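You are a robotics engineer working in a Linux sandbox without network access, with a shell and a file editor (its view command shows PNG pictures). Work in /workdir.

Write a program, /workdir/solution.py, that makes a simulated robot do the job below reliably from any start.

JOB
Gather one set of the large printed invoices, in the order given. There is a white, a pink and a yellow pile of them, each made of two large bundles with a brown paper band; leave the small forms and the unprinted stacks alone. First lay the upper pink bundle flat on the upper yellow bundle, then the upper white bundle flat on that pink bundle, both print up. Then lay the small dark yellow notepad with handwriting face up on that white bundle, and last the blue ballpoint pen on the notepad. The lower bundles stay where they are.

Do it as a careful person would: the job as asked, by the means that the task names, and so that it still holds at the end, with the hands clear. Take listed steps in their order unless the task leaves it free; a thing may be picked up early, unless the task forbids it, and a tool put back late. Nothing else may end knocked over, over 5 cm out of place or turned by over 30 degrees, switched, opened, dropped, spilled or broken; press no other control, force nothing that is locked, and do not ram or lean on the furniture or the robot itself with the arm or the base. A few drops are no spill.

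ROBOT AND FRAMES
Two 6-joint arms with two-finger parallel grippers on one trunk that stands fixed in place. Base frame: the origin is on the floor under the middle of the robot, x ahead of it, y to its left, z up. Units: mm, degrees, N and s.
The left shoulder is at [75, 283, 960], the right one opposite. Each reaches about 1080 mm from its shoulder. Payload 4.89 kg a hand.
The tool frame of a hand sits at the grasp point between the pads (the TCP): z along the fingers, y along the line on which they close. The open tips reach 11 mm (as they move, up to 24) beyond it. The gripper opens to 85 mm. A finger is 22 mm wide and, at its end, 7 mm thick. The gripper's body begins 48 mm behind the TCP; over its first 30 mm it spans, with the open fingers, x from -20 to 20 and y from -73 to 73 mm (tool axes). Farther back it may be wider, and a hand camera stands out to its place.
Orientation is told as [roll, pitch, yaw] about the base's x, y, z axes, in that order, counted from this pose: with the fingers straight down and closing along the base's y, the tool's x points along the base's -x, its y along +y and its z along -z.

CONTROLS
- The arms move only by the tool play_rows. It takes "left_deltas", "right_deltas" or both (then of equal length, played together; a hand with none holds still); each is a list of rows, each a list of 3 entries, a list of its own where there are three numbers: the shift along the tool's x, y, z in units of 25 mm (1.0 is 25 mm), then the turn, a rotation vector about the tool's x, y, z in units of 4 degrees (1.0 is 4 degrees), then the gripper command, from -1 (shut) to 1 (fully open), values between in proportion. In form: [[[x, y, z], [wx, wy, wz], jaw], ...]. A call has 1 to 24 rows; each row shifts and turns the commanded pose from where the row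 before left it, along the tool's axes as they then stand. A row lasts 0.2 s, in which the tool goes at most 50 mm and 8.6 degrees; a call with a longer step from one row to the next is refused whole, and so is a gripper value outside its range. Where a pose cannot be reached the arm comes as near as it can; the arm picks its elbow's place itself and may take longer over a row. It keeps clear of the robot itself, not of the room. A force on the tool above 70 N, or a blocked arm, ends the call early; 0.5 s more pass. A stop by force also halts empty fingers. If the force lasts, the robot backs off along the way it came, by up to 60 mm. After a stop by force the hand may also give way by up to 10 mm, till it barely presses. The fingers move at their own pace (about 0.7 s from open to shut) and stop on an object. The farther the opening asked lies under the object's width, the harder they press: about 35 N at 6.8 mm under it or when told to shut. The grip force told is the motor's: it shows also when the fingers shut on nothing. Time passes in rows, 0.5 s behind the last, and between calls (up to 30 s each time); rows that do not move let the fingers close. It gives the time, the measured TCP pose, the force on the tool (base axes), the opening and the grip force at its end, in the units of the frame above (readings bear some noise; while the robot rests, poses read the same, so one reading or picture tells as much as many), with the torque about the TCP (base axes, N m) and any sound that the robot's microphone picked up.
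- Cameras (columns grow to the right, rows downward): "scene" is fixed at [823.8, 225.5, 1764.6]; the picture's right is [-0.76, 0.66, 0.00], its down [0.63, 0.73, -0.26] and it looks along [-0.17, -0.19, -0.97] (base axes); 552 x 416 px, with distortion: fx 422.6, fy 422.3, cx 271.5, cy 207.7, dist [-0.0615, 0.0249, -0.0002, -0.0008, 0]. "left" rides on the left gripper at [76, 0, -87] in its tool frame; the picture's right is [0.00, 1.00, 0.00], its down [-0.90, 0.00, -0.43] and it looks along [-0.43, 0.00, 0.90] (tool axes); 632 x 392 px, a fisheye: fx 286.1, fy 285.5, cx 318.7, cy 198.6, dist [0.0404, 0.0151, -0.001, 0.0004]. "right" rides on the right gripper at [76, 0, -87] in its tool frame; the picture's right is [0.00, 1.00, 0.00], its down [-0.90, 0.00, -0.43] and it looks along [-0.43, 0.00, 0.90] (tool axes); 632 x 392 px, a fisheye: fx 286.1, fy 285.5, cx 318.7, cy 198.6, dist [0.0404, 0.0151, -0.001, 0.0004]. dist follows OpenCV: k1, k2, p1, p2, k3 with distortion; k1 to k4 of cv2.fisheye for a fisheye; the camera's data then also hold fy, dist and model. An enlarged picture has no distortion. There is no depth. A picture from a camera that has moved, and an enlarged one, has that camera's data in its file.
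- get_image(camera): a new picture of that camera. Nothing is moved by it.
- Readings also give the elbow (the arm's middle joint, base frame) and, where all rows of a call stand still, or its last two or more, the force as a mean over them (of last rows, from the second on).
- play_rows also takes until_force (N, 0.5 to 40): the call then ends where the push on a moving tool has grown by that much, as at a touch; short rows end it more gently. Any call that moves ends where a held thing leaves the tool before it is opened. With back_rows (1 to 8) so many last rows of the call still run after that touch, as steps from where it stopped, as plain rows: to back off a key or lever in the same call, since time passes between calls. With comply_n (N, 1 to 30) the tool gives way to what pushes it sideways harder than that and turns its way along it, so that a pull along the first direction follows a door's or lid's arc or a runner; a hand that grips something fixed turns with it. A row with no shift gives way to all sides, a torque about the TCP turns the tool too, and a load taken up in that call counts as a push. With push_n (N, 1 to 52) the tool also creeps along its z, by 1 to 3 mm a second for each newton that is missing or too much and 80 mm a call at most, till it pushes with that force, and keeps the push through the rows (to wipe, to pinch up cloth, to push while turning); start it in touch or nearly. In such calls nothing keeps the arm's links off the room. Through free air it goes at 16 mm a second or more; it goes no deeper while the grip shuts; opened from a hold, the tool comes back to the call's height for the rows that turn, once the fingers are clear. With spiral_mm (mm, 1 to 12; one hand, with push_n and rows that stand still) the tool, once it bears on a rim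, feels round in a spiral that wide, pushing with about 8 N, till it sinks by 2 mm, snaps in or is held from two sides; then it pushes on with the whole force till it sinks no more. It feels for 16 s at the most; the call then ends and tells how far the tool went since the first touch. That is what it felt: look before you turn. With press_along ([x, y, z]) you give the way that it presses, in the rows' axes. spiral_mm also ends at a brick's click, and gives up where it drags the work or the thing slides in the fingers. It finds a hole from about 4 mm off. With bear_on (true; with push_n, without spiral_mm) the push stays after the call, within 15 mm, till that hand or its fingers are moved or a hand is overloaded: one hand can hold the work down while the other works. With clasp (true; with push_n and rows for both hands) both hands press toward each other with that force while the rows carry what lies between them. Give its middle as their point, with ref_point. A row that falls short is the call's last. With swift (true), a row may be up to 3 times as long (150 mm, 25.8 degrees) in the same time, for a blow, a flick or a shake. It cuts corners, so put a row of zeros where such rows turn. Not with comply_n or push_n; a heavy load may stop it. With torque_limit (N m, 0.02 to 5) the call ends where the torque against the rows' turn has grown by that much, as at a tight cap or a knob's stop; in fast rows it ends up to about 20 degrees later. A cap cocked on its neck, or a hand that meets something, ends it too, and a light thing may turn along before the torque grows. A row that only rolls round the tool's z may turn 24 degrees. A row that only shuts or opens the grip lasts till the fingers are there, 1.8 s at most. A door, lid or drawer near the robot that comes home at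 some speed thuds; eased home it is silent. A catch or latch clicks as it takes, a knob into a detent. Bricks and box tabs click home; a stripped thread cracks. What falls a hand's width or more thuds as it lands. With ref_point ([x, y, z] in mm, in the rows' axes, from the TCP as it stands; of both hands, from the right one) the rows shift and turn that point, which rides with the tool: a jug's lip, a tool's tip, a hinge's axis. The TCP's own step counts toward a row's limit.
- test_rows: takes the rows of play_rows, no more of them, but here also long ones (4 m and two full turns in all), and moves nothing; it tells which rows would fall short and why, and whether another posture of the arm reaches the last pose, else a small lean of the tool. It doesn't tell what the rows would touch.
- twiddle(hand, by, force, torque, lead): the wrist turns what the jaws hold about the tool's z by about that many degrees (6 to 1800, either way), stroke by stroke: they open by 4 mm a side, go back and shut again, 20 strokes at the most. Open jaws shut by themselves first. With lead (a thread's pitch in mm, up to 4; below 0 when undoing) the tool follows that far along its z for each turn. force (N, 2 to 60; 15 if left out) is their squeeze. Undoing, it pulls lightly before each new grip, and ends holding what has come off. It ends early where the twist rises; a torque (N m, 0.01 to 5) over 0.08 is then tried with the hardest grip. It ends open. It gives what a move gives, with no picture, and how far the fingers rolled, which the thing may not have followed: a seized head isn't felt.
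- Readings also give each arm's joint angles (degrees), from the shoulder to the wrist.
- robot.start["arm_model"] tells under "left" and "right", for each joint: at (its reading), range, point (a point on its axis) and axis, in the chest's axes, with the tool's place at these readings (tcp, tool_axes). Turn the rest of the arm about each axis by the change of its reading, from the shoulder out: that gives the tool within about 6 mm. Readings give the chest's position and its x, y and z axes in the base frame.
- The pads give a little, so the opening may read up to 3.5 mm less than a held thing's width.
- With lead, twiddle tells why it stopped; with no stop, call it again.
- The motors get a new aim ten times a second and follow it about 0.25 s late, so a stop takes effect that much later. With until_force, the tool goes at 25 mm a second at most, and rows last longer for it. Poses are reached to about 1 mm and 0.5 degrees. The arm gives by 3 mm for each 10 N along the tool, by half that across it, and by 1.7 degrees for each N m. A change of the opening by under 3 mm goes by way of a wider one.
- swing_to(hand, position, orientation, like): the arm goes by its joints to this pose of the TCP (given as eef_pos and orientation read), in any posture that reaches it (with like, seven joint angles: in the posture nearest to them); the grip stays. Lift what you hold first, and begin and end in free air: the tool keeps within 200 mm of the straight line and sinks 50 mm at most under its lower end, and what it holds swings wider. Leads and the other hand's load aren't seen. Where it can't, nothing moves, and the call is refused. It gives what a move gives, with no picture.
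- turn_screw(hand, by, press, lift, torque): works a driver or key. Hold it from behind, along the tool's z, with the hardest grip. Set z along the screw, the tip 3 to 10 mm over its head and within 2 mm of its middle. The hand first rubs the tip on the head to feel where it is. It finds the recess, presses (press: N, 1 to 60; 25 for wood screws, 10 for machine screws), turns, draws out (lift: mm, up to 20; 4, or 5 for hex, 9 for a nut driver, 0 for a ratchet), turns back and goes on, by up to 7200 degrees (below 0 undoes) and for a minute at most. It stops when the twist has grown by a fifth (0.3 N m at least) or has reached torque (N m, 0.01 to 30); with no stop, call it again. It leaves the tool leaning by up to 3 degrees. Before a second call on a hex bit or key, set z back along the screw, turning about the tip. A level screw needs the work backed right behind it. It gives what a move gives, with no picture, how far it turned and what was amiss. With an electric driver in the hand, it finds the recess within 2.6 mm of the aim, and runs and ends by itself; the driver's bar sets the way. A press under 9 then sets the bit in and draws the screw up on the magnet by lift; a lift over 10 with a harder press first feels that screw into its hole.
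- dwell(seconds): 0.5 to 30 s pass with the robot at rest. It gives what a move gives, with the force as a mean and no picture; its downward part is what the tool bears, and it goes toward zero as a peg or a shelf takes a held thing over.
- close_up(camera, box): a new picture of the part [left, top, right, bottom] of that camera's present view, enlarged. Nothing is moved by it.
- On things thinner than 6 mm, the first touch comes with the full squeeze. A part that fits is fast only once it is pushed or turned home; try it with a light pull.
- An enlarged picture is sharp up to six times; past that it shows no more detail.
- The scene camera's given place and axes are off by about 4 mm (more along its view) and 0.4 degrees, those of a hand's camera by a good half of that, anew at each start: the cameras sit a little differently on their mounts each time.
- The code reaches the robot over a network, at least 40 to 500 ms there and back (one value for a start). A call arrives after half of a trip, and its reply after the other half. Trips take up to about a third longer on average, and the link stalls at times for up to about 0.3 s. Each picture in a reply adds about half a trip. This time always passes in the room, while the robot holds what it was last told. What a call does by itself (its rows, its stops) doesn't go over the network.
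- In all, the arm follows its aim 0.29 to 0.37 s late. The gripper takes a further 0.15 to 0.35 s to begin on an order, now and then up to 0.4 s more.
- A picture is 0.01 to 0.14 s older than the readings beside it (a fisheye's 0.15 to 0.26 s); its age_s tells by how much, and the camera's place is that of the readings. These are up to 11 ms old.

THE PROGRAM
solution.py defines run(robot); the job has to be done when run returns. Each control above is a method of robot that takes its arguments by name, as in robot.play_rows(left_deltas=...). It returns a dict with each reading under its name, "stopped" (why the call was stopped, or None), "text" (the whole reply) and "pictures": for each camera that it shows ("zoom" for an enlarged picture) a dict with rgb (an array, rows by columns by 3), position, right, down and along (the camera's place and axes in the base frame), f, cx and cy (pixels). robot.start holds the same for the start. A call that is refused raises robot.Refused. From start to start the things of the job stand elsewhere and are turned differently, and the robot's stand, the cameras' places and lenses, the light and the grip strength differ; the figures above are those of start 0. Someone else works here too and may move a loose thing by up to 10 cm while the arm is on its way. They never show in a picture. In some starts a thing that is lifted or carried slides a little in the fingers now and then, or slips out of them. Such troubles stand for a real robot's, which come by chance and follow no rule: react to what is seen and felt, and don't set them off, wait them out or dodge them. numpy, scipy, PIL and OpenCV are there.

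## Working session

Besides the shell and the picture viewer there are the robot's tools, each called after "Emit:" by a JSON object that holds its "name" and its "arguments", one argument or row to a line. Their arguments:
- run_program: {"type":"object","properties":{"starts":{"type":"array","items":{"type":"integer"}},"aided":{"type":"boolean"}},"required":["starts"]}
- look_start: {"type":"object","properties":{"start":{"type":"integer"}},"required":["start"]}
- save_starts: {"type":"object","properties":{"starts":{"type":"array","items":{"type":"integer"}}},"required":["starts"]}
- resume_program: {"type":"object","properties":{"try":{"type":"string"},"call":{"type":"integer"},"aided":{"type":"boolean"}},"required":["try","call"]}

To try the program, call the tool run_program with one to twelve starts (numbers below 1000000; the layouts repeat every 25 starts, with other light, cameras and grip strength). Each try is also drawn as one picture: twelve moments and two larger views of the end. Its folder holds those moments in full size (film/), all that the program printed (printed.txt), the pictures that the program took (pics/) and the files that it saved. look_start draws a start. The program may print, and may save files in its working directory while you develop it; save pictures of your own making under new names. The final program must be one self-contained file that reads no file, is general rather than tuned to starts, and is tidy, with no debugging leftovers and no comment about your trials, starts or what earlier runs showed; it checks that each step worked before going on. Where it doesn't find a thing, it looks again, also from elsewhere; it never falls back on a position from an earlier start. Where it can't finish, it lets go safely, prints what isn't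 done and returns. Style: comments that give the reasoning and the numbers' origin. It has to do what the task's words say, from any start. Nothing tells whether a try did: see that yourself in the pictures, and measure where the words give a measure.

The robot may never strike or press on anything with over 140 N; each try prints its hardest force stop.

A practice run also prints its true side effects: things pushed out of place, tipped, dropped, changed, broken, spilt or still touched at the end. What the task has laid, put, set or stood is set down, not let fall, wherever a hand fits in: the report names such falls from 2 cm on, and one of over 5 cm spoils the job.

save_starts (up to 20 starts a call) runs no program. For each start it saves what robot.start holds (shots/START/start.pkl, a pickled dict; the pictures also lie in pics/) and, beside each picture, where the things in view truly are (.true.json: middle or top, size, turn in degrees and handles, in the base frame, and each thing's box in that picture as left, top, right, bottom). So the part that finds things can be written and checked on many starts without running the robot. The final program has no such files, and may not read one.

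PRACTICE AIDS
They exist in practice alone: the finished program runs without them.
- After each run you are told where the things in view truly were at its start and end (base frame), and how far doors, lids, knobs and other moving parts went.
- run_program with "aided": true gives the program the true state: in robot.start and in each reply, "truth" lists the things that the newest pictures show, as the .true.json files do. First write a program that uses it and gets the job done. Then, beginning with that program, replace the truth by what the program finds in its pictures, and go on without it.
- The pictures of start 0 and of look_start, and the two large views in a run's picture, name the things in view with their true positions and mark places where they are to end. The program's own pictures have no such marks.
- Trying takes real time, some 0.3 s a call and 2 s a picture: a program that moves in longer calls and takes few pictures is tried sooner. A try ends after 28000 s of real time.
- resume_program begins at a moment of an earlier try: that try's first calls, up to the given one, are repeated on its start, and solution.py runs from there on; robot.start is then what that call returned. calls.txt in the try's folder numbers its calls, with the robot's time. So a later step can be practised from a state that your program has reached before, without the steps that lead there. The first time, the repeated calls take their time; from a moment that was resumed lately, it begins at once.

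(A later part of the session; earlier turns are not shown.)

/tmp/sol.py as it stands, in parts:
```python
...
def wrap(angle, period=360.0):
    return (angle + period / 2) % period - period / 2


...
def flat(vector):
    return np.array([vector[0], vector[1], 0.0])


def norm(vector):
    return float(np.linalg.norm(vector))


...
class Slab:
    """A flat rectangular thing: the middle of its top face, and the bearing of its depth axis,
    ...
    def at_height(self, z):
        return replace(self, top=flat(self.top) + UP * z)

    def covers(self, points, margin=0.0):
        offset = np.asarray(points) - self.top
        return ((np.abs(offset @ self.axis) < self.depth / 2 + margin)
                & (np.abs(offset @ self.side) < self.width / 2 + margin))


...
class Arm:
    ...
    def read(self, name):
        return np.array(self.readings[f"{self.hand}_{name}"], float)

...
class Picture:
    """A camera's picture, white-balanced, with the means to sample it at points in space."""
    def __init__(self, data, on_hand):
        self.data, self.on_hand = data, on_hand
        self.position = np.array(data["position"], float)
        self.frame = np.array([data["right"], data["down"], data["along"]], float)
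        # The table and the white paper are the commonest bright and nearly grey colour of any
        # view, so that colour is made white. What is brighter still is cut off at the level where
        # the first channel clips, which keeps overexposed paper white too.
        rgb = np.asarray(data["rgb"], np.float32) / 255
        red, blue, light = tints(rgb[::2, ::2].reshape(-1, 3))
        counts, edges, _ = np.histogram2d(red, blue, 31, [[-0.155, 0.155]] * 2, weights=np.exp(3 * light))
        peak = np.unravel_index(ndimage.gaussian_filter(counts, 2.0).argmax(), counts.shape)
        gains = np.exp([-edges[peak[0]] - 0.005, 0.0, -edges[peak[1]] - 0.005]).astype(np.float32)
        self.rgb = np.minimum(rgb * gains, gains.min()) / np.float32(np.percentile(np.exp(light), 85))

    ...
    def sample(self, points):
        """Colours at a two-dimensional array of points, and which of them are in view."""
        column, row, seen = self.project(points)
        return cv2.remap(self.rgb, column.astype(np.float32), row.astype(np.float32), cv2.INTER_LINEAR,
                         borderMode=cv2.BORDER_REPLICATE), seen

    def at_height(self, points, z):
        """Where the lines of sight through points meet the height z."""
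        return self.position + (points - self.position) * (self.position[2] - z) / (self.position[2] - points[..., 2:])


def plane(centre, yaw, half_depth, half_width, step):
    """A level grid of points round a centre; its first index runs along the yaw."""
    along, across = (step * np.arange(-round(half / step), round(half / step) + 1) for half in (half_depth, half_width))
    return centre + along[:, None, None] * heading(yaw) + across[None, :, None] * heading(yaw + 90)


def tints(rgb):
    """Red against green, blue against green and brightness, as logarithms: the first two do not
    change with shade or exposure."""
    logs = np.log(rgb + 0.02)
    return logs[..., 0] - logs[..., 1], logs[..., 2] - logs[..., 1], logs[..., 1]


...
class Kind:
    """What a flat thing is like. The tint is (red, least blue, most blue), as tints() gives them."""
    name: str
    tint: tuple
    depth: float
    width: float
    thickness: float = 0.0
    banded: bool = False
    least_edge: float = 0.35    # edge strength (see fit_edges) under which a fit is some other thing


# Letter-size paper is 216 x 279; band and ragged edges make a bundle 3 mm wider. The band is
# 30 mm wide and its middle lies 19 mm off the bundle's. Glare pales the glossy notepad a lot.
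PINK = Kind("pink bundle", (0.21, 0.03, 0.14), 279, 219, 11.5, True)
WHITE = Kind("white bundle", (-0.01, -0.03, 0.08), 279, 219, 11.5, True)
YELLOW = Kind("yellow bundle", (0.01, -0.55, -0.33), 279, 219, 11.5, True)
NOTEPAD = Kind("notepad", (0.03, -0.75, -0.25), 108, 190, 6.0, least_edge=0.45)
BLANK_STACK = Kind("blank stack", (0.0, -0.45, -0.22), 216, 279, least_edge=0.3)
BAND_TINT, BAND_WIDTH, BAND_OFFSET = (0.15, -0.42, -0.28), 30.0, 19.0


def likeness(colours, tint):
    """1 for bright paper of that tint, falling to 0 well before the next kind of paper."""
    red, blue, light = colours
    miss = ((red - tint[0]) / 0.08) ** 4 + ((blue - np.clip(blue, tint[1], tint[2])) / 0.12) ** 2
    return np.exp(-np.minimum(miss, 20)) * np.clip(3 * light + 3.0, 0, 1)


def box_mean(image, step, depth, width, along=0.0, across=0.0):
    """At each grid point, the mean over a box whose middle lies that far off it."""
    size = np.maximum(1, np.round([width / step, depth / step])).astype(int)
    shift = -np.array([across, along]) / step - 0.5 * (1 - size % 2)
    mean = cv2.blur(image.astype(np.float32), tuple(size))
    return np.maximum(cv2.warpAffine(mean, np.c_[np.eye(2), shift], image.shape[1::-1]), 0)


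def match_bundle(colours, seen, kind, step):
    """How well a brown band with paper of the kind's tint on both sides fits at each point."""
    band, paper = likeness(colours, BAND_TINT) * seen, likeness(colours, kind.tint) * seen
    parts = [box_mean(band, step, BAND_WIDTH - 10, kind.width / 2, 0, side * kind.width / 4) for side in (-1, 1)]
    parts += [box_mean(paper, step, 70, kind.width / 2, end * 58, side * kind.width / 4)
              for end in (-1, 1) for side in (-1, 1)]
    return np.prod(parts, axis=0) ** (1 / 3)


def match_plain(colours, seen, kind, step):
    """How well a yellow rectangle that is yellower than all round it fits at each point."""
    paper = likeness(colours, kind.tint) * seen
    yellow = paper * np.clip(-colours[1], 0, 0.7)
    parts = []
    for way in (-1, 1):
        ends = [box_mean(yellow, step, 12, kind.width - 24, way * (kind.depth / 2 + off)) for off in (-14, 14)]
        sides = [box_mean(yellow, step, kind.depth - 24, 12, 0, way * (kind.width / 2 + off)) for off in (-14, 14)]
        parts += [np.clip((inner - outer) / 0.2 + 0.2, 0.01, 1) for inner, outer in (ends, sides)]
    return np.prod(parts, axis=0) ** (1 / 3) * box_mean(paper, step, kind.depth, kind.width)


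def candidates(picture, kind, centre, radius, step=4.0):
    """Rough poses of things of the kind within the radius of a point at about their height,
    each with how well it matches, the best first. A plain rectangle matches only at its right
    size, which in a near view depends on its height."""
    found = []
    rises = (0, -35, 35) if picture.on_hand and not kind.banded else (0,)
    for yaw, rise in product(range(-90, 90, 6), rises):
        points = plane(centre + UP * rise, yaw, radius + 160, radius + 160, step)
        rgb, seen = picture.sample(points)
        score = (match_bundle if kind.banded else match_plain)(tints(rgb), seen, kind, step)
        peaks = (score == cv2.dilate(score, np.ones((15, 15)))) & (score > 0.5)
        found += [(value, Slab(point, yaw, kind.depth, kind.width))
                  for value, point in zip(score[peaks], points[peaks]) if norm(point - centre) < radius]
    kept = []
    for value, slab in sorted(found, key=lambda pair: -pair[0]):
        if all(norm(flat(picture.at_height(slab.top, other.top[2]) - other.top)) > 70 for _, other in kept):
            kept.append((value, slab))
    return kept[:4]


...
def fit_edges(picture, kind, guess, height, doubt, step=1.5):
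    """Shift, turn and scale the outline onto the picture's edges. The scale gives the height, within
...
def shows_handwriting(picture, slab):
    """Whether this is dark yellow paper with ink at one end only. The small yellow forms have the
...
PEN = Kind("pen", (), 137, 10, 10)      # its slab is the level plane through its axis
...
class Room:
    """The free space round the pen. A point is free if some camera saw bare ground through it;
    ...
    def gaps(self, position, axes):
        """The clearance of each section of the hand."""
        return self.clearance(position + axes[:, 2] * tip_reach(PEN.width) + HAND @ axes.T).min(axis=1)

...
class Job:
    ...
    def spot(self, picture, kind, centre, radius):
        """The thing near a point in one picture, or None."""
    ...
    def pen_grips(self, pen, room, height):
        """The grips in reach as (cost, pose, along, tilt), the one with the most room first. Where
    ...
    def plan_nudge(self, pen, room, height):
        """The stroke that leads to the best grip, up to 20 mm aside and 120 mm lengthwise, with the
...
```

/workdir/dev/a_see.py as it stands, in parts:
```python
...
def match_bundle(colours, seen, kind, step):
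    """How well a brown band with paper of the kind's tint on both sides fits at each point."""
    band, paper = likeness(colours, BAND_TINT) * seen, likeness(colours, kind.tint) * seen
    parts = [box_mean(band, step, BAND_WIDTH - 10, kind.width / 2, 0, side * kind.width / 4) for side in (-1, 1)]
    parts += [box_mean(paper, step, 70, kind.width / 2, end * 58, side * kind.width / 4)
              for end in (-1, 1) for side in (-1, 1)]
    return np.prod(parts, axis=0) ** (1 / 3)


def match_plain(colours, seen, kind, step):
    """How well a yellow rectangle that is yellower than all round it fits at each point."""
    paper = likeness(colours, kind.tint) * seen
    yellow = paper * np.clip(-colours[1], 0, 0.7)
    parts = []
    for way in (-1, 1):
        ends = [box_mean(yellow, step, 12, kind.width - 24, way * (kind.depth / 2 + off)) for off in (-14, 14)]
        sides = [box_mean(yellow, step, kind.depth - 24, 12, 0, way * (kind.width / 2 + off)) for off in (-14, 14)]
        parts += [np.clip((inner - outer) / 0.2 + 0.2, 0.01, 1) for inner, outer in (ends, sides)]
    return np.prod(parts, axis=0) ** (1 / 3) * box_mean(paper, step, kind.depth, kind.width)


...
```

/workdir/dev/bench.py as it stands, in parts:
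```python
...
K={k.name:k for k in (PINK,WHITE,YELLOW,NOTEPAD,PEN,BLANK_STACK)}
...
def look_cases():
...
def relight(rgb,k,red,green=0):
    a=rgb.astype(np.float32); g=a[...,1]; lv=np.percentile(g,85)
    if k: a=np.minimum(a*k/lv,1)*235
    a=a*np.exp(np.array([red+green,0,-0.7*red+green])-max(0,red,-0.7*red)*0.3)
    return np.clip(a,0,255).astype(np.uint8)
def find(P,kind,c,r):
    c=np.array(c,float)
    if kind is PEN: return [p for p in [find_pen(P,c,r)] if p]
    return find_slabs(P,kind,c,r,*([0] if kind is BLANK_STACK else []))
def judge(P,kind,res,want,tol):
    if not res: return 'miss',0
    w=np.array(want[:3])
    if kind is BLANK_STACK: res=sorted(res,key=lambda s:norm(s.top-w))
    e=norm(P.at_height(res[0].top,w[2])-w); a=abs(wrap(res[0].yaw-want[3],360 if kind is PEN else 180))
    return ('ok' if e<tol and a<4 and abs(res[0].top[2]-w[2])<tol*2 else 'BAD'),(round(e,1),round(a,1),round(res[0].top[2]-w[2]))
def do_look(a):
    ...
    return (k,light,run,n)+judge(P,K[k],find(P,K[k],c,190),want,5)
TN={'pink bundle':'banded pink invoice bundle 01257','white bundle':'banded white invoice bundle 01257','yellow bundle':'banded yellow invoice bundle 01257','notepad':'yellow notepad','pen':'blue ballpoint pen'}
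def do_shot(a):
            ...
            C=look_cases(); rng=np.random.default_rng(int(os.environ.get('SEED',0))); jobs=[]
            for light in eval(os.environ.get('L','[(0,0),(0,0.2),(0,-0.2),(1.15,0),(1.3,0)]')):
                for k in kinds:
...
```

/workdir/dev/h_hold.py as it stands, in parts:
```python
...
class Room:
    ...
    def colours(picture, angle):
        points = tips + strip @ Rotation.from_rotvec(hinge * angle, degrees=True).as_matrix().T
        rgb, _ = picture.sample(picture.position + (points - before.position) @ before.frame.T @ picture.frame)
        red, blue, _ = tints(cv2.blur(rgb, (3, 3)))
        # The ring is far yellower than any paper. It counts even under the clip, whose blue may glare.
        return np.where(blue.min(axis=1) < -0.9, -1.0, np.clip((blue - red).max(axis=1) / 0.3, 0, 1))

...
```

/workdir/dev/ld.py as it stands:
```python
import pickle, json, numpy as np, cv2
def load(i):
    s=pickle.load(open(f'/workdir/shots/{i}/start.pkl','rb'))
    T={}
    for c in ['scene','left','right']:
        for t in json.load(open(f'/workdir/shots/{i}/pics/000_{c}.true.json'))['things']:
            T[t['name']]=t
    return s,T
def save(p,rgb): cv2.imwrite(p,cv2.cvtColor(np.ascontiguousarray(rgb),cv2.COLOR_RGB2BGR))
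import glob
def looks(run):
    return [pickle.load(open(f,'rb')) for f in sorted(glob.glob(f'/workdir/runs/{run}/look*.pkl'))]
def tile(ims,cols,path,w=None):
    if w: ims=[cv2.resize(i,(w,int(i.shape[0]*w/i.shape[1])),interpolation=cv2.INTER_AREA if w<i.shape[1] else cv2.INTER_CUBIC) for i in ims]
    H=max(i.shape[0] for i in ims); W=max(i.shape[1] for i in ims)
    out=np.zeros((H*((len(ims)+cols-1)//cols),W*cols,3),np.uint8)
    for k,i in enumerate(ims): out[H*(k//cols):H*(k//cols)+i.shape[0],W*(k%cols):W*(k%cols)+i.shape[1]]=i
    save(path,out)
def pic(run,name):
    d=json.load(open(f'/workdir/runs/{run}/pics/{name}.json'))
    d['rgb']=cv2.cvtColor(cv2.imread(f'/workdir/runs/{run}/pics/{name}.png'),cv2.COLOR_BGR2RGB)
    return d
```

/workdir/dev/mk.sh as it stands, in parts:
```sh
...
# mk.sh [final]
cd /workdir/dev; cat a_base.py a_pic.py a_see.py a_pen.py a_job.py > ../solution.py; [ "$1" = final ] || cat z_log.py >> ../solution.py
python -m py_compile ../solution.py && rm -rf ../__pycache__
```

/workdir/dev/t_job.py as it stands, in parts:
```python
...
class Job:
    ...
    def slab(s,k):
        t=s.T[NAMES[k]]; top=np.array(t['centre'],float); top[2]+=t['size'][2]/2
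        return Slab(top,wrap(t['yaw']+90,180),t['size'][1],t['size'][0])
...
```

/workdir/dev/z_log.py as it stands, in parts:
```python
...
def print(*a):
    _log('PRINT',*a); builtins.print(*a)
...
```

```bash
cd /workdir/dev; mkdir -p old; cp a_*.py old/; sed -i 's/lv=np.percentile(g,85)/lv=np.percentile(g,93)/; s/\[(0,0),(0,0.2),(0,-0.2),(1.15,0),(1.3,0)\]/[(0,0),(0,0.22),(0,-0.2),(1.15,0),(1.25,0)]/; s/(round(e,1),round(a,1)/(round(e,1),round(float(a),1)/' bench.py
cat > y4.py <<'EOF'
# white balance candidates vs. truth on saved starts
import sys,os; sys.path.insert(0,'/tmp')
from ld import *
from sol import *
rows=pickle.load(open('/tmp/colours.pkl','rb'))
def t(c): l=np.log(c/255+0.02); return np.array([l[0]-l[1],l[2]-l[1]],float)
def wb(rgb,wc,win,p=3):
    px=rgb[::2,::2].reshape(-1,3).astype(np.float32)/255
    red,blue,light=tints(px)
    w=np.exp(p*light)*np.where(px.max(1)>0.98,wc,1)*(np.abs(blue+0.7*red)<win)
    counts,edges,_=np.histogram2d(red,blue,61,[[-0.305,0.305]]*2,weights=w)
    peak=np.unravel_index(ndimage.gaussian_filter(counts,2.0).argmax(),counts.shape)
    return edges[list(peak)]+0.005
S={}
res={}
for r in rows:
    if r['i'] not in S: S={r['i']:load(r['i'])[0]}
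    rgb=np.asarray(S[r['i']]['pictures'][r['cam']]['rgb'])
    ref=None
    for k,off in(('white',(0,0)),('table',(0.018,0.005)),('band_white',(0.152,-0.36)),('band_pink',(0.152,-0.36)),('pink',(0.218,0.072))):
        if k in r and r[k].max()<245: ref=t(r[k])-off; break
    if ref is None: continue
    for opt in((1,0.1),(0.3,0.1),(0.1,0.1),(0.3,0.08),(0.3,0.1,4)):
        res.setdefault(opt,[]).append((*(wb(rgb,*opt)-ref),r['i'],r['cam']))
for o,v in res.items():
    a=np.array([x[:2] for x in v]); print(o,len(a),'red',np.percentile(a[:,0],[0,2,50,98,100]).round(3),'blue',np.percentile(a[:,1],[0,2,50,98,100]).round(3),[x[2:] for x in v if abs(x[0])>0.05 or abs(x[1])>0.07][:8])
EOF
python y4.py
```

```text
(1, 0.1) 404 red [-0.014  0.003  0.012  0.035  0.072] blue [-0.087 -0.074 -0.006  0.006  0.033] [(4, 'right'), (6, 'right'), (9, 'left'), (19, 'scene'), (23, 'scene'), (31, 'right'), (34, 'right'), (35, 'right')]
(0.3, 0.1) 404 red [0.001 0.004 0.013 0.034 0.082] blue [-0.087 -0.073 -0.005  0.006  0.019] [(4, 'right'), (6, 'right'), (9, 'left'), (19, 'scene'), (23, 'scene'), (34, 'right'), (36, 'right'), (37, 'right')]
(0.1, 0.1) 404 red [0.001 0.004 0.013 0.026 0.082] blue [-0.087 -0.073 -0.005  0.006  0.019] [(4, 'right'), (9, 'left'), (19, 'scene'), (23, 'scene'), (34, 'right'), (36, 'right'), (37, 'right'), (39, 'scene')]
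(0.3, 0.08) 404 red [0.    0.004 0.013 0.034 0.082] blue [-0.087 -0.072 -0.005  0.006  0.019] [(4, 'right'), (6, 'right'), (9, 'left'), (19, 'scene'), (23, 'scene'), (34, 'right'), (36, 'right'), (37, 'right')]
(0.3, 0.1, 4) 404 red [0.001 0.003 0.012 0.027 0.072] blue [-0.087 -0.073 -0.006  0.006  0.019] [(4, 'right'), (9, 'left'), (19, 'scene'), (23, 'scene'), (34, 'right'), (36, 'right'), (37, 'right'), (39, 'scene')]
```

```bash
cd /workdir/dev; sed -i 's/\*(np.abs(blue+0.7\*red)<win)/*np.exp(-((blue+0.7*red-0.02)\/win)**2)/; s/for opt in((1,0.1).*/for opt in((1,0.05),(0.2,0.04),(0.2,0.05),(0.2,0.06),(0.2,0.08)):/; s/abs(x\[0\])>0.05 or abs(x\[1\])>0.07/abs(x[0])>0.04 or abs(x[1])>0.04/; s/\[:8\])/[:12])/' y4.py; python y4.py
```

```text
(1, 0.05) 404 red [-0.014  0.002  0.012  0.027  0.072] blue [-0.076 -0.067 -0.004  0.009  0.053] [(3, 'scene'), (6, 'scene'), (6, 'right'), (9, 'left'), (10, 'right'), (13, 'right'), (17, 'scene'), (19, 'scene'), (20, 'right'), (32, 'scene'), (32, 'right'), (36, 'right')]
(0.2, 0.04) 404 red [-0.004  0.002  0.012  0.034  0.072] blue [-0.074 -0.066 -0.004  0.009  0.053] [(3, 'scene'), (9, 'left'), (13, 'right'), (17, 'scene'), (19, 'scene'), (32, 'scene'), (32, 'right'), (36, 'right'), (37, 'right'), (1016, 'right'), (1041, 'right'), (1054, 'right')]
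(0.2, 0.05) 404 red [0.    0.003 0.012 0.034 0.072] blue [-0.076 -0.066 -0.004  0.007  0.043] [(3, 'scene'), (9, 'left'), (13, 'right'), (17, 'scene'), (19, 'scene'), (20, 'right'), (32, 'scene'), (32, 'right'), (36, 'right'), (37, 'right'), (1016, 'right'), (1041, 'right')]
(0.2, 0.06) 404 red [0.001 0.003 0.012 0.035 0.072] blue [-0.076 -0.067 -0.004  0.007  0.023] [(3, 'scene'), (9, 'left'), (13, 'right'), (17, 'scene'), (19, 'scene'), (20, 'right'), (32, 'scene'), (32, 'right'), (36, 'right'), (37, 'right'), (1016, 'right'), (1041, 'right')]
(0.2, 0.08) 404 red [0.001 0.003 0.012 0.035 0.072] blue [-0.087 -0.07  -0.005  0.007  0.019] [(3, 'scene'), (4, 'right'), (9, 'left'), (13, 'right'), (17, 'right'), (19, 'scene'), (20, 'right'), (32, 'right'), (36, 'right'), (37, 'right'), (1004, 'right'), (1016, 'right')]
```

```bash
cd /workdir/dev; python - <<'EOF'
import re
s=open('a_pic.py').read()
a=s.index('        # The table and the white paper are'); b=s.index('        self.rgb = np.minimum')
s=s[:a]+'''        # The table and the white paper are the commonest bright colour near the line from warm to
        # cool light (blue = -0.7 red), so that colour is made white; clipped pixels count less.
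        # What is brighter still is cut off at the level where the first channel clips, which
        # keeps overexposed paper white too.
        rgb = np.asarray(data["rgb"], np.float32) / 255
        pixels = rgb[::2, ::2].reshape(-1, 3)
        red, blue, light = tints(pixels)
        weights = np.exp(3 * light - ((blue + 0.7 * red - 0.02) / 0.06) ** 2) * np.where(pixels.max(1) > 0.98, 0.2, 1)
        counts, edges, _ = np.histogram2d(red, blue, 61, [[-0.305, 0.305]] * 2, weights=weights)
        peak = np.unravel_index(ndimage.gaussian_filter(counts, 2.0).argmax(), counts.shape)
        gains = np.exp([-edges[peak[0]] - 0.005, 0.0, -edges[peak[1]] - 0.005]).astype(np.float32)
'''+s[b:]
open('a_pic.py','w').write(s)
s=open('a_see.py').read()
s=s.replace('The tint is (red, least blue, most blue), as tints() gives them."""','The tint is a range of red and one of blue, as tints() gives them."""')
a=s.index('# Letter-size paper is'); b=s.index('def box_mean')
s=s[:a]+'''# Letter-size paper is 216 x 279; band and ragged edges make a bundle 3 mm wider. The band is
# 30 mm wide and its middle lies 19 mm off the bundle's. Each range runs from the paper's full
# tint to the third of it that glare or overexposure may leave.
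PINK = Kind("pink bundle", ((0.08, 0.24), (0.04, 0.15)), 279, 219, 11.5, True)
WHITE = Kind("white bundle", ((-0.04, 0.01), (-0.03, 0.08)), 279, 219, 11.5, True)
YELLOW = Kind("yellow bundle", ((-0.03, 0.03), (-0.56, -0.16)), 279, 219, 11.5, True)
NOTEPAD = Kind("notepad", ((-0.01, 0.07), (-0.75, -0.25)), 108, 190, 6.0, least_edge=0.45)
BLANK_STACK = Kind("blank stack", ((-0.03, 0.03), (-0.48, -0.12)), 216, 279, least_edge=0.3)
BAND_TINT, BAND_WIDTH, BAND_OFFSET = ((0.02, 0.18), (-0.43, -0.2)), 30.0, 19.0


def likeness(colours, tint):
    """1 for bright paper of that tint, falling to 0 before the next kind of paper."""
    miss = sum(((values - np.clip(values, *limits)) / 0.06) ** 2 for values, limits in zip(colours, tint))
    return np.exp(-np.minimum(miss, 20)) * np.clip(3 * colours[2] + 3.0, 0, 1)


'''+s[b:]
a=s.index('def match_bundle'); b=s.index('def match_plain')
s=s[:a]+'''def match_bundle(colours, seen, kind, step):
    """How well a brown band with paper of the kind's tint on both sides fits at each point. A pale
    band and yellow paper may have the same tint, but side by side they differ by 0.1 at least."""
    band, paper = likeness(colours, BAND_TINT) * seen, likeness(colours, kind.tint) * seen
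    score, half = 1.0, kind.width / 2
    for across in (-half / 2, half / 2):
        score *= box_mean(band, step, BAND_WIDTH - 10, half, 0, across)
        strips = np.array([[box_mean(tint + 1, step, BAND_WIDTH - 10, half, way * BAND_WIDTH, across)
                            for tint in colours[:2]] for way in (0, -1, 1)])
        for way in (-1, 1):
            contrast = np.minimum(np.hypot(*(strips[way] - strips[0])) / 0.08, 1)
            score *= contrast * box_mean(paper, step, 70, half, way * 58, across)
    return score ** (1 / 3)


'''+s[b:]
open('a_see.py','w').write(s)
EOF
cat > b.sh <<'EOF'
cd /workdir/dev; cat a_base.py a_pic.py a_see.py a_pen.py a_job.py > /tmp/sol.py
EOF
sh b.sh; W=90 python bench.py looks
```

```text
('blank stack', (0, -0.2)) {'ok': 11, 'miss': 1} 017/52:125_right
('blank stack', (0, 0)) {'ok': 12} 
('blank stack', (0, 0.22)) {'ok': 9, 'miss': 3} 017/54:135_right 017/52:143_right 017/54:125_right
('blank stack', (1.15, 0)) {'ok': 8, 'miss': 4} 017/54:125_right 017/52:134_right 017/52:143_right 017/50:122_right
('blank stack', (1.25, 0)) {'miss': 7, 'ok': 5} 017/50:122_right 017/54:135_right 017/51:134_right 017/59:131_right 017/52:134_right 017/5
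('notepad', (0, -0.2)) {'ok': 11, 'miss': 1} 013/44:127_right
('notepad', (0, 0)) {'ok': 12} 
('notepad', (0, 0.22)) {'ok': 11, 'miss': 1} 014/13:154_left
('notepad', (1.15, 0)) {'ok': 11, 'miss': 1} 013/44:127_right
('notepad', (1.25, 0)) {'ok': 11, 'miss': 1} 013/43:155_left
('pen', (0, -0.2)) {'ok': 12} 
('pen', (0, 0)) {'ok': 12} 
('pen', (0, 0.22)) {'ok': 12} 
('pen', (1.15, 0)) {'ok': 12} 
('pen', (1.25, 0)) {'ok': 12} 
('pink bundle', (0, -0.2)) {'ok': 12} 
('pink bundle', (0, 0)) {'ok': 12} 
('pink bundle', (0, 0.22)) {'ok': 12} 
('pink bundle', (1.15, 0)) {'ok': 12} 
('pink bundle', (1.25, 0)) {'ok': 10, 'miss': 2} 014/18:058_left 017/54:060_right
('white bundle', (0, -0.2)) {'ok': 12} 
('white bundle', (0, 0)) {'ok': 12} 
('white bundle', (0, 0.22)) {'ok': 12} 
('white bundle', (1.15, 0)) {'ok': 12} 
('white bundle', (1.25, 0)) {'ok': 12} 
('yellow bundle', (0, -0.2)) {'ok': 12} 
('yellow bundle', (0, 0)) {'ok': 12} 
('yellow bundle', (0, 0.22)) {'ok': 12} 
('yellow bundle', (1.15, 0)) {'ok': 12} 
('yellow bundle', (1.25, 0)) {'ok': 12} 
108 s
```

```bash
cd /workdir/dev; cat > dbg.py <<'EOF'
from bench import *
C=look_cases(); ims=[]
for spec in sys.argv[1:]:
    k,rn,light=spec.split('@'); r,n=rn.split(':'); run=r.replace('/','_start'); light=eval(light)
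    c=[c for c in C if c[0]==run and c[1]==n and c[2].startswith(k)][0]; kind=K[c[2]]
    d=pic(run,n); d['rgb']=relight(d['rgb'],*light); P=Picture(d,True); cen=np.array(c[3]); w=np.array(c[4][:3])
    best=0
    for yaw in (round(c[4][3]/6)*6,):
        pts=plane(P.at_height(w,cen[2]),yaw,200,200,4.); rgb,seen=P.sample(pts)
        sc=(match_bundle if kind.banded else match_plain)(tints(rgb),seen,kind,4.); best=sc[45:56,45:56].max()
    true=Slab(w,c[4][3],kind.depth,kind.width)
    e,f=fit_edges(P,kind,true,cen[2],0 if kind is BLANK_STACK else 60)
    t=np.array(tints(P.sample(plane(w,c[4][3],kind.depth/2-8,kind.width/2-8,2))[0])).reshape(3,-1)
    print(spec,'match %.2f edge %.2f err %.1f'%(best,e,norm(f.top-w)),'tints',np.percentile(t,[10,50,90],axis=1).T.round(2).tolist(),'hw',shows_handwriting(P,f) if kind is NOTEPAD else '')
    ims.append(np.uint8(np.clip(P.rgb*200,0,255)))
tile(ims,3,'/tmp/a.png',520)
EOF
python dbg.py 'blank@017/52:125_right@(0,-0.2)' 'blank@017/54:135_right@(0,0.22)' 'blank@017/54:125_right@(1.15,0)' 'blank@017/50:122_right@(1.15,0)' 'blank@017/59:131_right@(1.25,0)' 'note@013/44:127_right@(0,-0.2)' 'note@014/13:154_left@(0,0.22)' 'note@013/43:155_left@(1.25,0)' 'pink@014/18:058_left@(1.25,0)'
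```

```text
blank@017/52:125_right@(0,-0.2) match 0.47 edge 0.43 err 0.0 tints [[0.0, 0.0, 0.02], [-0.62, -0.31, -0.19], [-0.21, 0.0, 0.0]] hw 
blank@017/54:135_right@(0,0.22) match 0.32 edge 0.37 err 3.4 tints [[0.0, 0.0, 0.0], [-0.6, -0.16, -0.1], [-0.13, -0.13, -0.13]] hw 
blank@017/54:125_right@(1.15,0) match 0.35 edge 0.42 err 0.0 tints [[0.0, 0.0, 0.08], [-0.7, -0.24, -0.18], [-0.1, -0.0, -0.0]] hw 
blank@017/50:122_right@(1.15,0) match 0.40 edge 0.41 err 1.5 tints [[-0.02, -0.02, 0.03], [-0.65, -0.27, -0.21], [-0.16, -0.0, -0.0]] hw 
blank@017/59:131_right@(1.25,0) match 0.38 edge 0.41 err 2.1 tints [[0.0, 0.0, 0.0], [-0.63, -0.21, -0.12], [-0.0, -0.0, -0.0]] hw 
note@013/44:127_right@(0,-0.2) match 0.97 edge 0.53 err 102.5 tints [[-0.01, -0.01, 0.0], [-0.57, -0.54, -0.01], [-0.23, 0.05, 0.15]] hw False
note@014/13:154_left@(0,0.22) match 0.80 edge 0.62 err 1.3 tints [[0.0, 0.03, 0.04], [-0.61, -0.47, 0.0], [-0.22, -0.11, -0.0]] hw True
note@013/43:155_left@(1.25,0) match 0.71 edge 0.57 err 0.5 tints [[0.0, 0.01, 0.1], [-0.71, -0.55, 0.0], [-0.13, -0.01, -0.0]] hw False
pink@014/18:058_left@(1.25,0) match 0.43 edge 0.44 err 10.5 tints [[0.0, 0.03, 0.14], [-0.21, 0.03, 0.05], [-0.14, -0.03, -0.0]] hw 
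```

View /tmp/a.png

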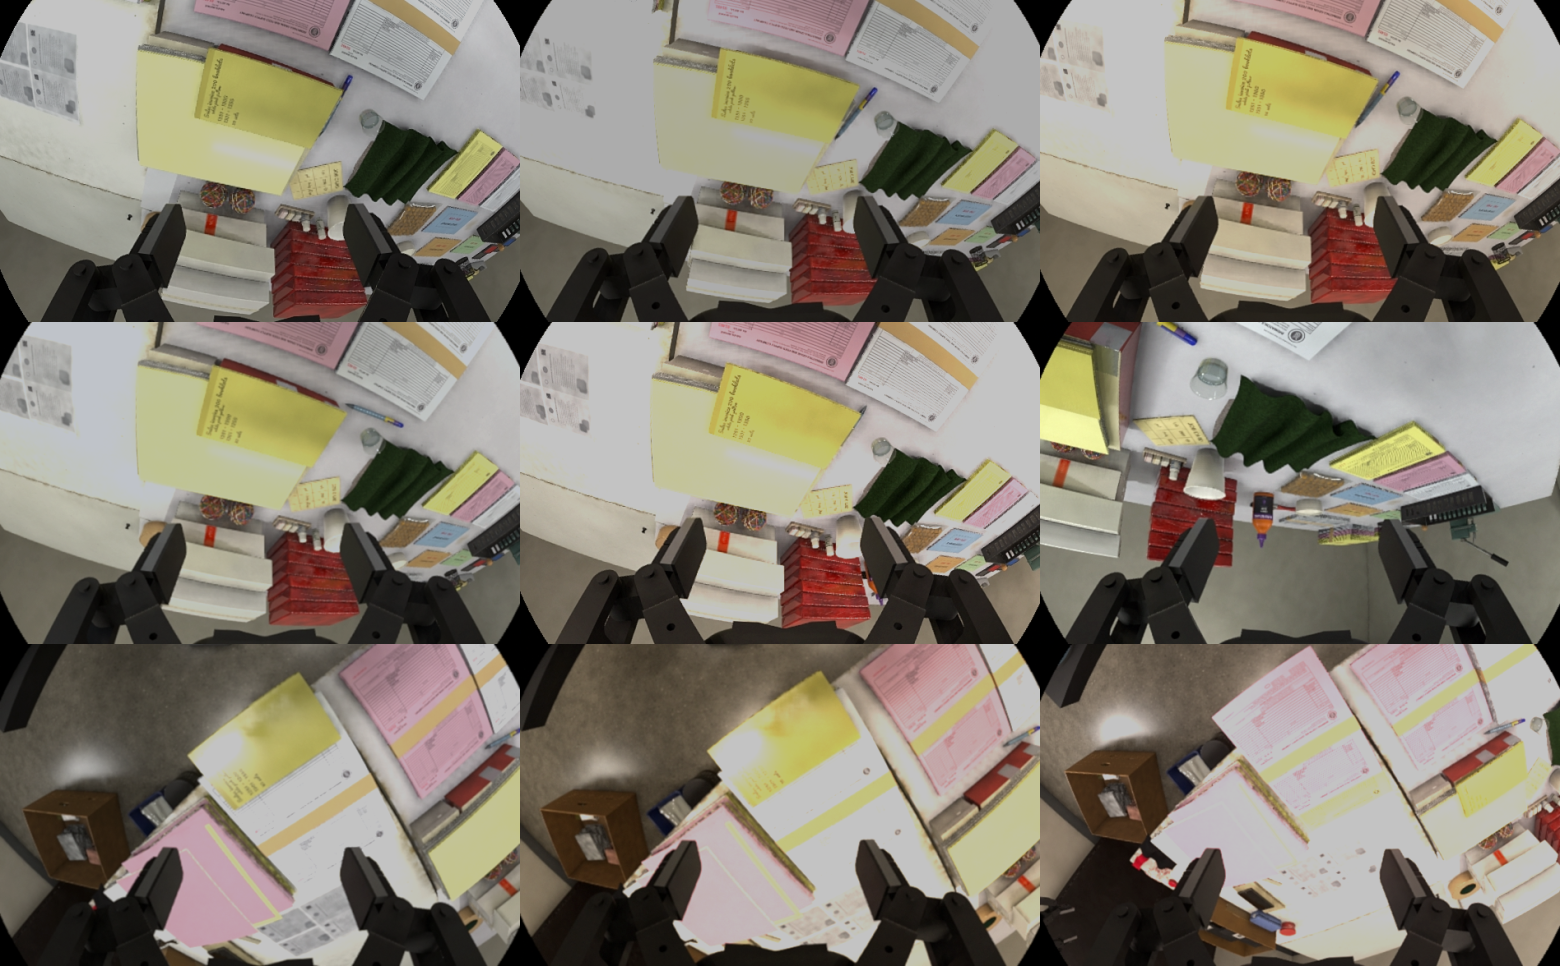

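```bash
cd /workdir/dev; python - <<'EOF'
s=open('a_see.py').read()
s=s.replace('((-0.03, 0.03), (-0.48, -0.12)), 216, 279, least_edge=0.3)','((-0.03, 0.07), (-0.75, -0.12)), 216, 279, least_edge=0.3)')
s=s.replace("tint to the third of it that glare or overexposure may leave.","tint to the third of it that glare or overexposure may leave. The blank stack's takes in the\n# notepad that covers part of it.")
s=s.replace("np.clip((inner - outer) / 0.2 + 0.2, 0.01, 1)","np.clip((inner - outer) / -kind.tint[1][1] + 0.2, 0.01, 1)")
open('a_see.py','w').write(s)
EOF
sh b.sh; KINDS='blank stack,notepad' N=30 W=90 python bench.py looks; W=200 timeout 400 python bench.py shots left,right
```

```text
('blank stack', (0, -0.2)) {'ok': 19, 'BAD': 6} 017/54:135_right(38.9,90.0,0) 017/58:131_right(40.1,89.7,0) 017/50:133_right(39.3,89.1,0) 
('blank stack', (0, 0)) {'ok': 17, 'BAD': 8} 017/55:143_right(33.8,89.1,0) 017/52:143_right(41.8,89.4,0) 017/51:134_right(41.3,88.8,0) 
('blank stack', (0, 0.22)) {'ok': 17, 'BAD': 8} 029/81:136_left(44.8,89.1,0) 017/54:125_right(20.9,1.2,0) 017/51:134_right(41.3,88.8,0) 01
('blank stack', (1.15, 0)) {'ok': 12, 'BAD': 13} 017/58:131_right(40.1,89.7,0) 029/86:132_right(41.1,89.7,0) 017/59:131_right(39.8,88.5,0) 
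('blank stack', (1.25, 0)) {'ok': 7, 'BAD': 17, 'miss': 1} 029/85:131_left(40.8,89.1,0) 017/58:131_right(40.1,89.7,0) 029/85:122_left(23.2,0.9,0) 017
('notepad', (0, -0.2)) {'ok': 28, 'miss': 1, 'BAD': 1} 013/44:127_right 013/44:139_right(12.7,0.6,-31)
('notepad', (0, 0)) {'ok': 29, 'BAD': 1} 013/47:122_left(15.9,2.4,-39)
('notepad', (0, 0.22)) {'ok': 27, 'miss': 1, 'BAD': 2} 013/44:127_right 013/44:139_right(12.9,0.6,-32) 013/47:122_left(15.7,2.4,-39)
('notepad', (1.15, 0)) {'ok': 29, 'miss': 1} 013/47:161_left
('notepad', (1.25, 0)) {'ok': 27, 'miss': 2, 'BAD': 1} 029/85:157_left 013/47:122_left(15.6,2.4,-36) 014/13:154_left
126 s
('pen', 'left') {'ok': 62, 'miss': 3} 1003: 1028: 1082:
('pink bundle', 'left') {'ok': 49, 'miss': 3} 38: 1007: 1046:
('pink bundle', 'right') {'miss': 20, 'ok': 38, 'BAD': 1} 0: 16: 18: 39: 1002: 1010: 1013: 1014: 1023: 1025: 1043: 1048: 1050: 1056: 1069: 1075: 1076: 1083: 1092: 1094:(12.3,0.2,0) 1098:
('white bundle', 'left') {'BAD': 1, 'ok': 116, 'miss': 23} 0:(10.7,0.3,26) 7: 10: 11: 19: 26: 28: 1017: 1019: 1033: 1035: 1036: 1039: 1060: 1061: 1066: 1069: 1078: 1079: 1085: 1087: 1090: 1093: 1099:
('white bundle', 'right') {'ok': 7, 'miss': 4, 'BAD': 1} 13: 38: 1006: 1010: 1094:(17.6,0.3,-6)
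('yellow bundle', 'left') {'ok': 1} 
('yellow bundle', 'right') {'miss': 19, 'ok': 115, 'BAD': 1} 0: 11: 12: 19: 25: 28:(21.0,0.0,9) 33: 39: 1003: 1005: 1015: 1020: 1028: 1032: 1058: 1061: 1082: 1090: 1091: 1097:
103 s
```

```bash
cd /workdir/dev; cp ../solution.py /tmp/sol.py; W=60 KINDS='pink bundle,white bundle,yellow bundle' timeout 400 python bench.py shots left,right
python - <<'EOF'
s=open('a_see.py').read()
s=s.replace('''        if all(norm(flat(picture.at_height(slab.top, other.top[2]) - other.top)) > 70 for _, other in kept):''','''        if all(norm(flat(picture.at_height(slab.top, other.top[2]) - other.top)) > 70
               or abs(wrap(slab.yaw - other.yaw, 180)) > 60 for _, other in kept):''')
open('a_see.py','w').write(s)
EOF
sh b.sh; KINDS='blank stack' N=30 W=120 python bench.py looks; sed -i 's/(inner - outer) \/ -kind.tint\[1\]\[1\] + 0.2/(inner - outer) \/ 0.2 + 0.2/' a_see.py; sh b.sh; KINDS='blank stack' N=30 W=120 python bench.py looks
```

```text
('pink bundle', 'left') {'ok': 49, 'miss': 3} 38: 1007: 1046:
('pink bundle', 'right') {'miss': 20, 'ok': 38, 'BAD': 1} 0: 16: 18: 39: 1002: 1010: 1013: 1014: 1023: 1025: 1043: 104
('white bundle', 'left') {'BAD': 1, 'miss': 25, 'ok': 114} 0:(11.1,0.6,25) 1: 7: 10: 11: 19: 26: 28: 1017: 1019: 1033: 
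('white bundle', 'right') {'ok': 7, 'miss': 4, 'BAD': 1} 13: 38: 1006: 1010: 1094:(17.6,0.3,-6)
('yellow bundle', 'left') {'ok': 1} 
('yellow bundle', 'right') {'miss': 36, 'ok': 99} 0: 6: 9: 10: 11: 12: 19: 25: 28: 31: 32: 33: 38: 39: 1003: 1
97 s
('blank stack', (0, -0.2)) {'ok': 25} 
('blank stack', (0, 0)) {'ok': 25} 
('blank stack', (0, 0.22)) {'ok': 24, 'BAD': 1} 017/54:125_right(20.9,1.2,0)
('blank stack', (1.15, 0)) {'ok': 24, 'BAD': 1} 029/85:122_left(22.2,1.2,0)
('blank stack', (1.25, 0)) {'BAD': 10, 'ok': 15} 017/55:143_right(33.8,89.1,0) 029/87:130_right(21.9,1.5,0) 029/87:139_right(38.0,89.7,0) 017/50:122_right(22.7,0.0,0) 01
86 s
('blank stack', (0, -0.2)) {'ok': 25} 
('blank stack', (0, 0)) {'ok': 25} 
('blank stack', (0, 0.22)) {'ok': 24, 'BAD': 1} 017/54:125_right(20.9,1.2,0)
('blank stack', (1.15, 0)) {'ok': 24, 'BAD': 1} 029/85:122_left(22.1,1.2,0)
('blank stack', (1.25, 0)) {'ok': 16, 'BAD': 9} 029/87:130_right(21.9,1.5,0) 029/87:139_right(37.8,89.7,0) 017/50:122_right(22.7,0.0,0) 017/57:127_right(24.0,0.6,0) 029
83 s
```

```bash
cd /workdir/dev; python - <<'EOF'
s=open('a_see.py').read()
s=s.replace('((-0.03, 0.07), (-0.75, -0.12)), 216, 279, least_edge=0.3)','((-0.03, 0.03), (-0.46, -0.12)), 216, 279, least_edge=0.3)')
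s=s.replace(" may leave. The blank stack's takes in the\n# notepad that covers part of it."," may leave.")
s=s.replace('''at each point."""
    paper = likeness(colours, kind.tint) * seen
''','''at each point. The
    notepad may cover a part of it."""
    paper = np.maximum(likeness(colours, kind.tint), likeness(colours, NOTEPAD.tint)) * seen
''')
open('a_see.py','w').write(s)
s=open('bench.py').read()
s=s.replace("res=sorted(res,key=lambda s:norm(s.top-w))","res=[s for s in res if s.covers(w+[-77,50,0])] or res")
open('bench.py','w').write(s)
EOF
sh b.sh; KINDS='blank stack' N=30 W=160 python bench.py looks
```

```text
('blank stack', (0, -0.2)) {'ok': 25} 
('blank stack', (0, 0)) {'ok': 25} 
('blank stack', (0, 0.22)) {'ok': 25} 
('blank stack', (1.15, 0)) {'ok': 25} 
('blank stack', (1.25, 0)) {'miss': 3, 'ok': 22} 017/55:143_right 017/52:134_right 017/52:143_right
85 s
```

```bash
cd /workdir/dev; cat > y5.py <<'EOF'
from bench import *
for run,names in (('031_start158','011_left 014_left 016_left 021_left 000_scene'),('031_start151','012_right 014_right 017_right 022_right 040_right 042_right 045_right 149_right 151_right 153_right 158_right 257_right 259_right 261_right 265_right')):
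    s,T=load(int(run[-3:])%25)
    for n in names.split():
        P=Picture(pic(run,n),'scene' not in n); out=''
        for k in ('pink bundle','yellow bundle','white bundle','notepad'):
            c=np.array(T[TN[k]]['centre'])+[0,0,6]
            for c in ([c] if k in('yellow bundle',) or '158' in run else [c,np.array([650,-260,800.])]):
                out+=' | '+k[:4]+' '+' '.join(str(r.top.round().astype(int).tolist()).replace(' ','') for r in find(P,K[k],c,190))
        print(n,out,flush=True)
EOF
python y5.py; cp /tmp/sol.py /tmp/sol_scene.py; (W=400 python bench.py shots scene > /tmp/scene.txt 2>&1 &)
```

```text
011_left  | pink [743,12,787] | yell [733,-261,789] | whit [751,236,782] | note 
014_left  | pink  | yell [738,-265,783] | whit  | note [970,47,848]
016_left  | pink [745,9,783] | yell [734,-262,788] | whit [755,239,778] | note 
021_left  | pink [742,13,787] | yell  | whit [750,236,784] | note 
000_scene  | pink [745,11,801] | yell [738,-260,804] | whit [748,234,795] | note [970,48,858]
012_right  | pink [695,16,783] | pink  | yell  | whit [701,240,785] | whit  | note [916,53,846] | note 
014_right  | pink [695,14,783] | pink  | yell [684,-261,789] | whit [702,239,782] | whit  | note [911,48,855] | note 
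017_right  | pink [695,15,783] | pink  | yell  | whit [703,240,782] | whit  | note  | note 
022_right  | pink [695,12,785] | pink  | yell [687,-262,783] | whit [703,237,784] | whit  | note  | note 
040_right  | pink [618,12,781] | pink  | yell [683,-262,788] | whit  | whit  | note  | note 
042_right  | pink [619,13,780] | pink  | yell  | whit [702,238,784] | whit  | note  | note 
045_right  | pink [619,11,781] | pink  | yell  | whit [702,237,784] | whit  | note [916,46,850] | note 
149_right  | pink [695,8,777] | pink [620,-262,790] | yell  | whit [701,233,789] | whit  | note  | note 
151_right  | pink  | pink [621,-261,793] | yell  | whit  | whit  | note [906,40,862] | note 
153_right  | pink [696,6,777] | pink [620,-263,791] | yell  | whit  | whit  | note  | note 
158_right  | pink [694,7,779] | pink [620,-262,790] | yell  | whit [701,236,786] | whit  | note  | note 
257_right  | pink [696,12,770] | pink  | yell  | whit [699,234,775] | whit [623,-255,804] | note  | note 
259_right  | pink  | pink  | yell  | whit  | whit [624,-255,805] | note [908,41,859] | note 
261_right  | pink [695,6,778] | pink  | yell  | whit  | whit [623,-255,804] | note  | note 
265_right  | pink [696,9,777] | pink  | yell  | whit [700,236,773] | whit [623,-255,803] | note  | note 
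```

```bash
cd /workdir/dev; cat > penlab.py <<'EOF'
# offline pen planning from a run's pictures
from bench import *
class R:
    def __init__(s,st): s.start=st
def setup(run,names):
    s,T=load(int(run.split('start')[1])%25); job=Job(R(s))
    sh=np.array(list(np.array(T['yellow notepad']['centre'][:2])-[925,51])+[0])
    S=lambda p,y,k:Slab(np.array(p)+sh,y,k.depth,k.width)
    pad=S([690,-260,811.6],-4.5,NOTEPAD)
    job.left_behind=[S([697,14,772],1,PINK),S([700,240,772],0,PINK)]
    job.supports=[S([688,-261,783],-5,PINK),*job.left_behind,S([688,-261,806],-5,PINK),S([1000,1,839],1.5,BLANK_STACK),pad]
    job.places[NOTEPAD]=pad
    if 'right' in names[0]: job.guide,job.carrier=job.carrier,job.guide
    pics=[Picture(pic(run,n),True) for n in names]
    P=pics[0]; c=P.at_height(P.position+P.frame[2]*100-P.frame[1]*27,766.)
    pen=job.spot(P,PEN,c,100)
    seen=[pen]+[x for x in (job.spot(p,PEN,pen.top,30) for p in pics[1:]) if x]
    pen=replace(pen,top=np.mean([x.top for x in seen],axis=0),yaw=pen.yaw+np.mean([wrap(x.yaw-pen.yaw,180) for x in seen]))
    return job,pen,Room(pics,pen,job.supports),pad
def draw(room,pen,txt,extra=()):
    h=(room.distance<0).sum(axis=2)*3; im=cv2.applyColorMap(np.uint8(np.clip(h*3,0,255))[::-1,::-1],cv2.COLORMAP_VIRIDIS)[...,::-1].copy()
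    im=cv2.resize(im,None,fx=3,fy=3,interpolation=0); n=im.shape[0]
    px=lambda p:(int(n-1.5-(p[1]-room.origin[1])),int(n-1.5-(p[0]-room.origin[0])))
    for q,col in [(pen,(255,255,255))]+[(e,(255,0,0)) for e in extra]: cv2.line(im,px(q.front),px(2*q.top-q.front),col,3)
    cv2.putText(im,txt,(5,15),0,0.5,(255,0,0),1); return im
EOF
python - <<'EOF'
from penlab import *
ims=[]
for names in ('181_left 183_left 186_left','197_left 200_left 203_left','213_left 215_left 219_left','229_left 231_left 234_left'):
    job,pen,room,pad=setup('031_start157',names.split())
    g=job.pen_grips(pen,room,888.)[0]
    n=job.plan_nudge(pen,room,888.)
    print(pen.top.round(),round(pen.yaw),'cost %.2f along %d tilt %d'%(g[0],g[2],g[3]),room.gaps(*g[1]).round(),n and n[0].round())
    if n:
        g=job.pen_grips(replace(pen,top=pen.top+n[0]),room,888.)[0]; print('   after: cost %.2f along %d tilt %d'%(g[0],g[2],g[3]),room.gaps(*g[1]).round())
    ims.append(draw(room,pen,names,[replace(pen,top=pen.top+n[0])] if n else []))
tile(ims,4,'/tmp/a.png')
EOF
```

```text
[975. 133. 766.] 0 cost 1.54 along -40 tilt 35 [ 3.  6. 15. 13. 20. 28. 39. 47. 14.] [ 0. 20.  0.]
   after: cost 0.39 along -40 tilt 35 [15. 19. 21. 14. 20. 27. 35. 42. 17.]
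[1044.  132.  766.] 0 cost 26.39 along -40 tilt 20 [  4.   2.   6. -11. -12.  -4.   7.  16.   0.] [ 0. 20.  0.]
   after: cost 2.49 along -8 tilt 25 [24. 22. 26.  9.  6. -1.  8. 14. 10.]
[1040.  131.  766.] 0 cost 29.41 along -32 tilt 20 [  4.   2.   6. -14. -12.  -4.   7.  15.  15.] [-40.  20.   0.]
   after: cost 3.20 along -40 tilt 40 [10.  9. 21.  6.  6. 13.  3.  2.  3.]
[1035.  132.  766.] 1 cost 28.01 along -24 tilt 20 [  3.   0.   5. -12. -12.  -4.   7.  15.   3.] [-40.  19.   0.]
   after: cost 2.88 along -32 tilt 30 [14. 11. 16.  4. -1.  8.  8. 10. 23.]
```

View /tmp/a.png

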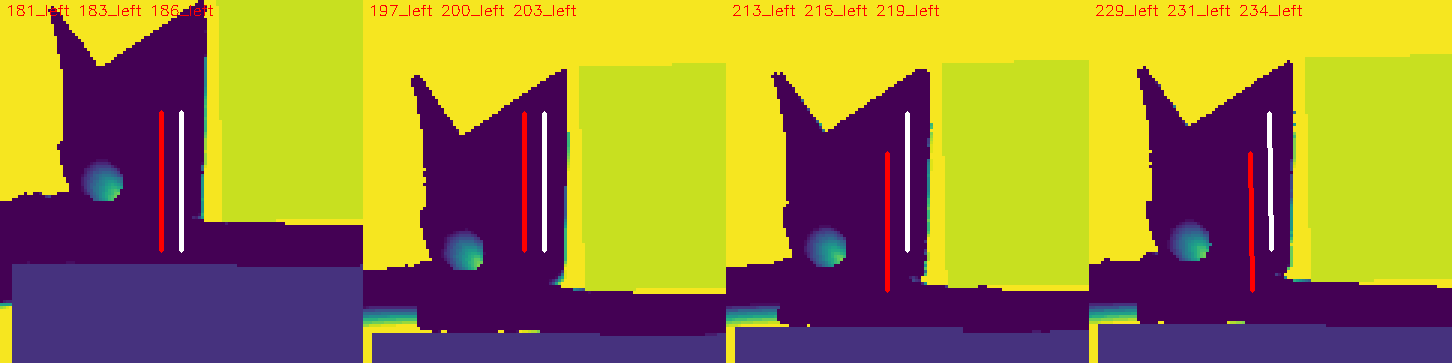

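```bash
cd /workdir/dev; python - <<'EOF'
import os
run='031_start157'
calls=[l.split() for l in open(f'../runs/{run}/calls.txt') if l[0].isdigit()]
names=sorted(f[:-4] for f in os.listdir(f'../runs/{run}/pics') if f.endswith('.png') and not f.startswith('000'))
it=iter(names)
o=[(c[0],c[1],next(it) if c[3]=='get_image' else c[3][:4]) for c in calls]
print(' '.join(':'.join(x) for x in o[145:200]))
EOF
cat /tmp/scene.txt; cat h_hold.py | head -40
```

```text
146:338.5:play 147:338.6:181_left 148:342.8:play 149:343.0:183_left 150:348.8:play 151:349.7:play 152:349.9:186_left 153:351.2:test 154:359.8:play 155:361.4:play 156:362.6:play 157:367.4:play 158:370.6:play 159:374.9:play 160:375.1:195_left 161:377.7:play 162:377.8:197_left 163:381.9:play 164:382.0:200_left 165:387.9:play 166:389.0:play 167:389.2:203_left 168:390.4:test 169:398.0:play 170:399.7:play 171:400.9:play 172:405.8:play 173:409.2:play 174:412.4:play 175:416.8:play 176:416.9:213_left 177:421.3:play 178:421.4:215_left 179:427.4:play 180:428.6:play 181:428.7:219_left 182:430.2:test 183:437.3:play 184:439.1:play 185:440.3:play 186:445.2:play 187:448.6:play 188:451.8:play 189:456.2:play 190:456.3:229_left 191:460.6:play 192:460.8:231_left 193:466.6:play 194:467.8:play 195:468.0:234_left 196:469.6:test 197:476.6:play 198:478.4:play 199:479.6:play 200:484.5:play
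"""Gather one set of invoices: pink on yellow, white on pink, notepad on white, pen on notepad.

A bundle (letter size) and the notepad are far wider than the gripper and lie flat, so they are
moved the way a person does it with one hand: two fingertips slide the top one until it juts out
over the edge of its pile, a level hand pinches the part that juts out, carries it low and sets
it down jutting out again (the lower finger needs that room), and the fingertips slide it home.
One arm, the guide, points down: it looks and slides. The other, the carrier, lies level.
All lengths are in mm, angles in degrees, forces in N, in the robot's base frame.
"""
from dataclasses import dataclass, replace
from itertools import product

import cv2
import numpy as np
from scipy import ndimage
from scipy.spatial.transform import Rotation

UP = np.array([0.0, 0.0, 1.0])
TOOL_DOWN = np.diag([-1.0, 1.0, -1.0])      # tool axes at orientation [0, 0, 0]
CAMERA_ON_HAND = np.array([76.0, 0.0, -87.0])
WORK_MIDDLE = np.array([780.0, 0.0, 800.0])  # where both arms reach on a desk; pictures give the true heights
TRAVEL_HEIGHT = 930.0                        # a TCP this high clears stacks of paper on a desk


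class Trouble(Exception):
    """A step did not work out."""


def order(robot, control, **arguments):
    """Call one of the robot's controls. A refusal is trouble like any other."""
    try:
        return getattr(robot, control)(**arguments)
    except robot.Refused as refusal:
        raise Trouble(f"{control} was refused: {refusal}") from None


# ---------------------------------------------------------------- geometry

def heading(angle):
    return np.array([np.cos(np.radians(angle)), np.sin(np.radians(angle)), 0.0])
```

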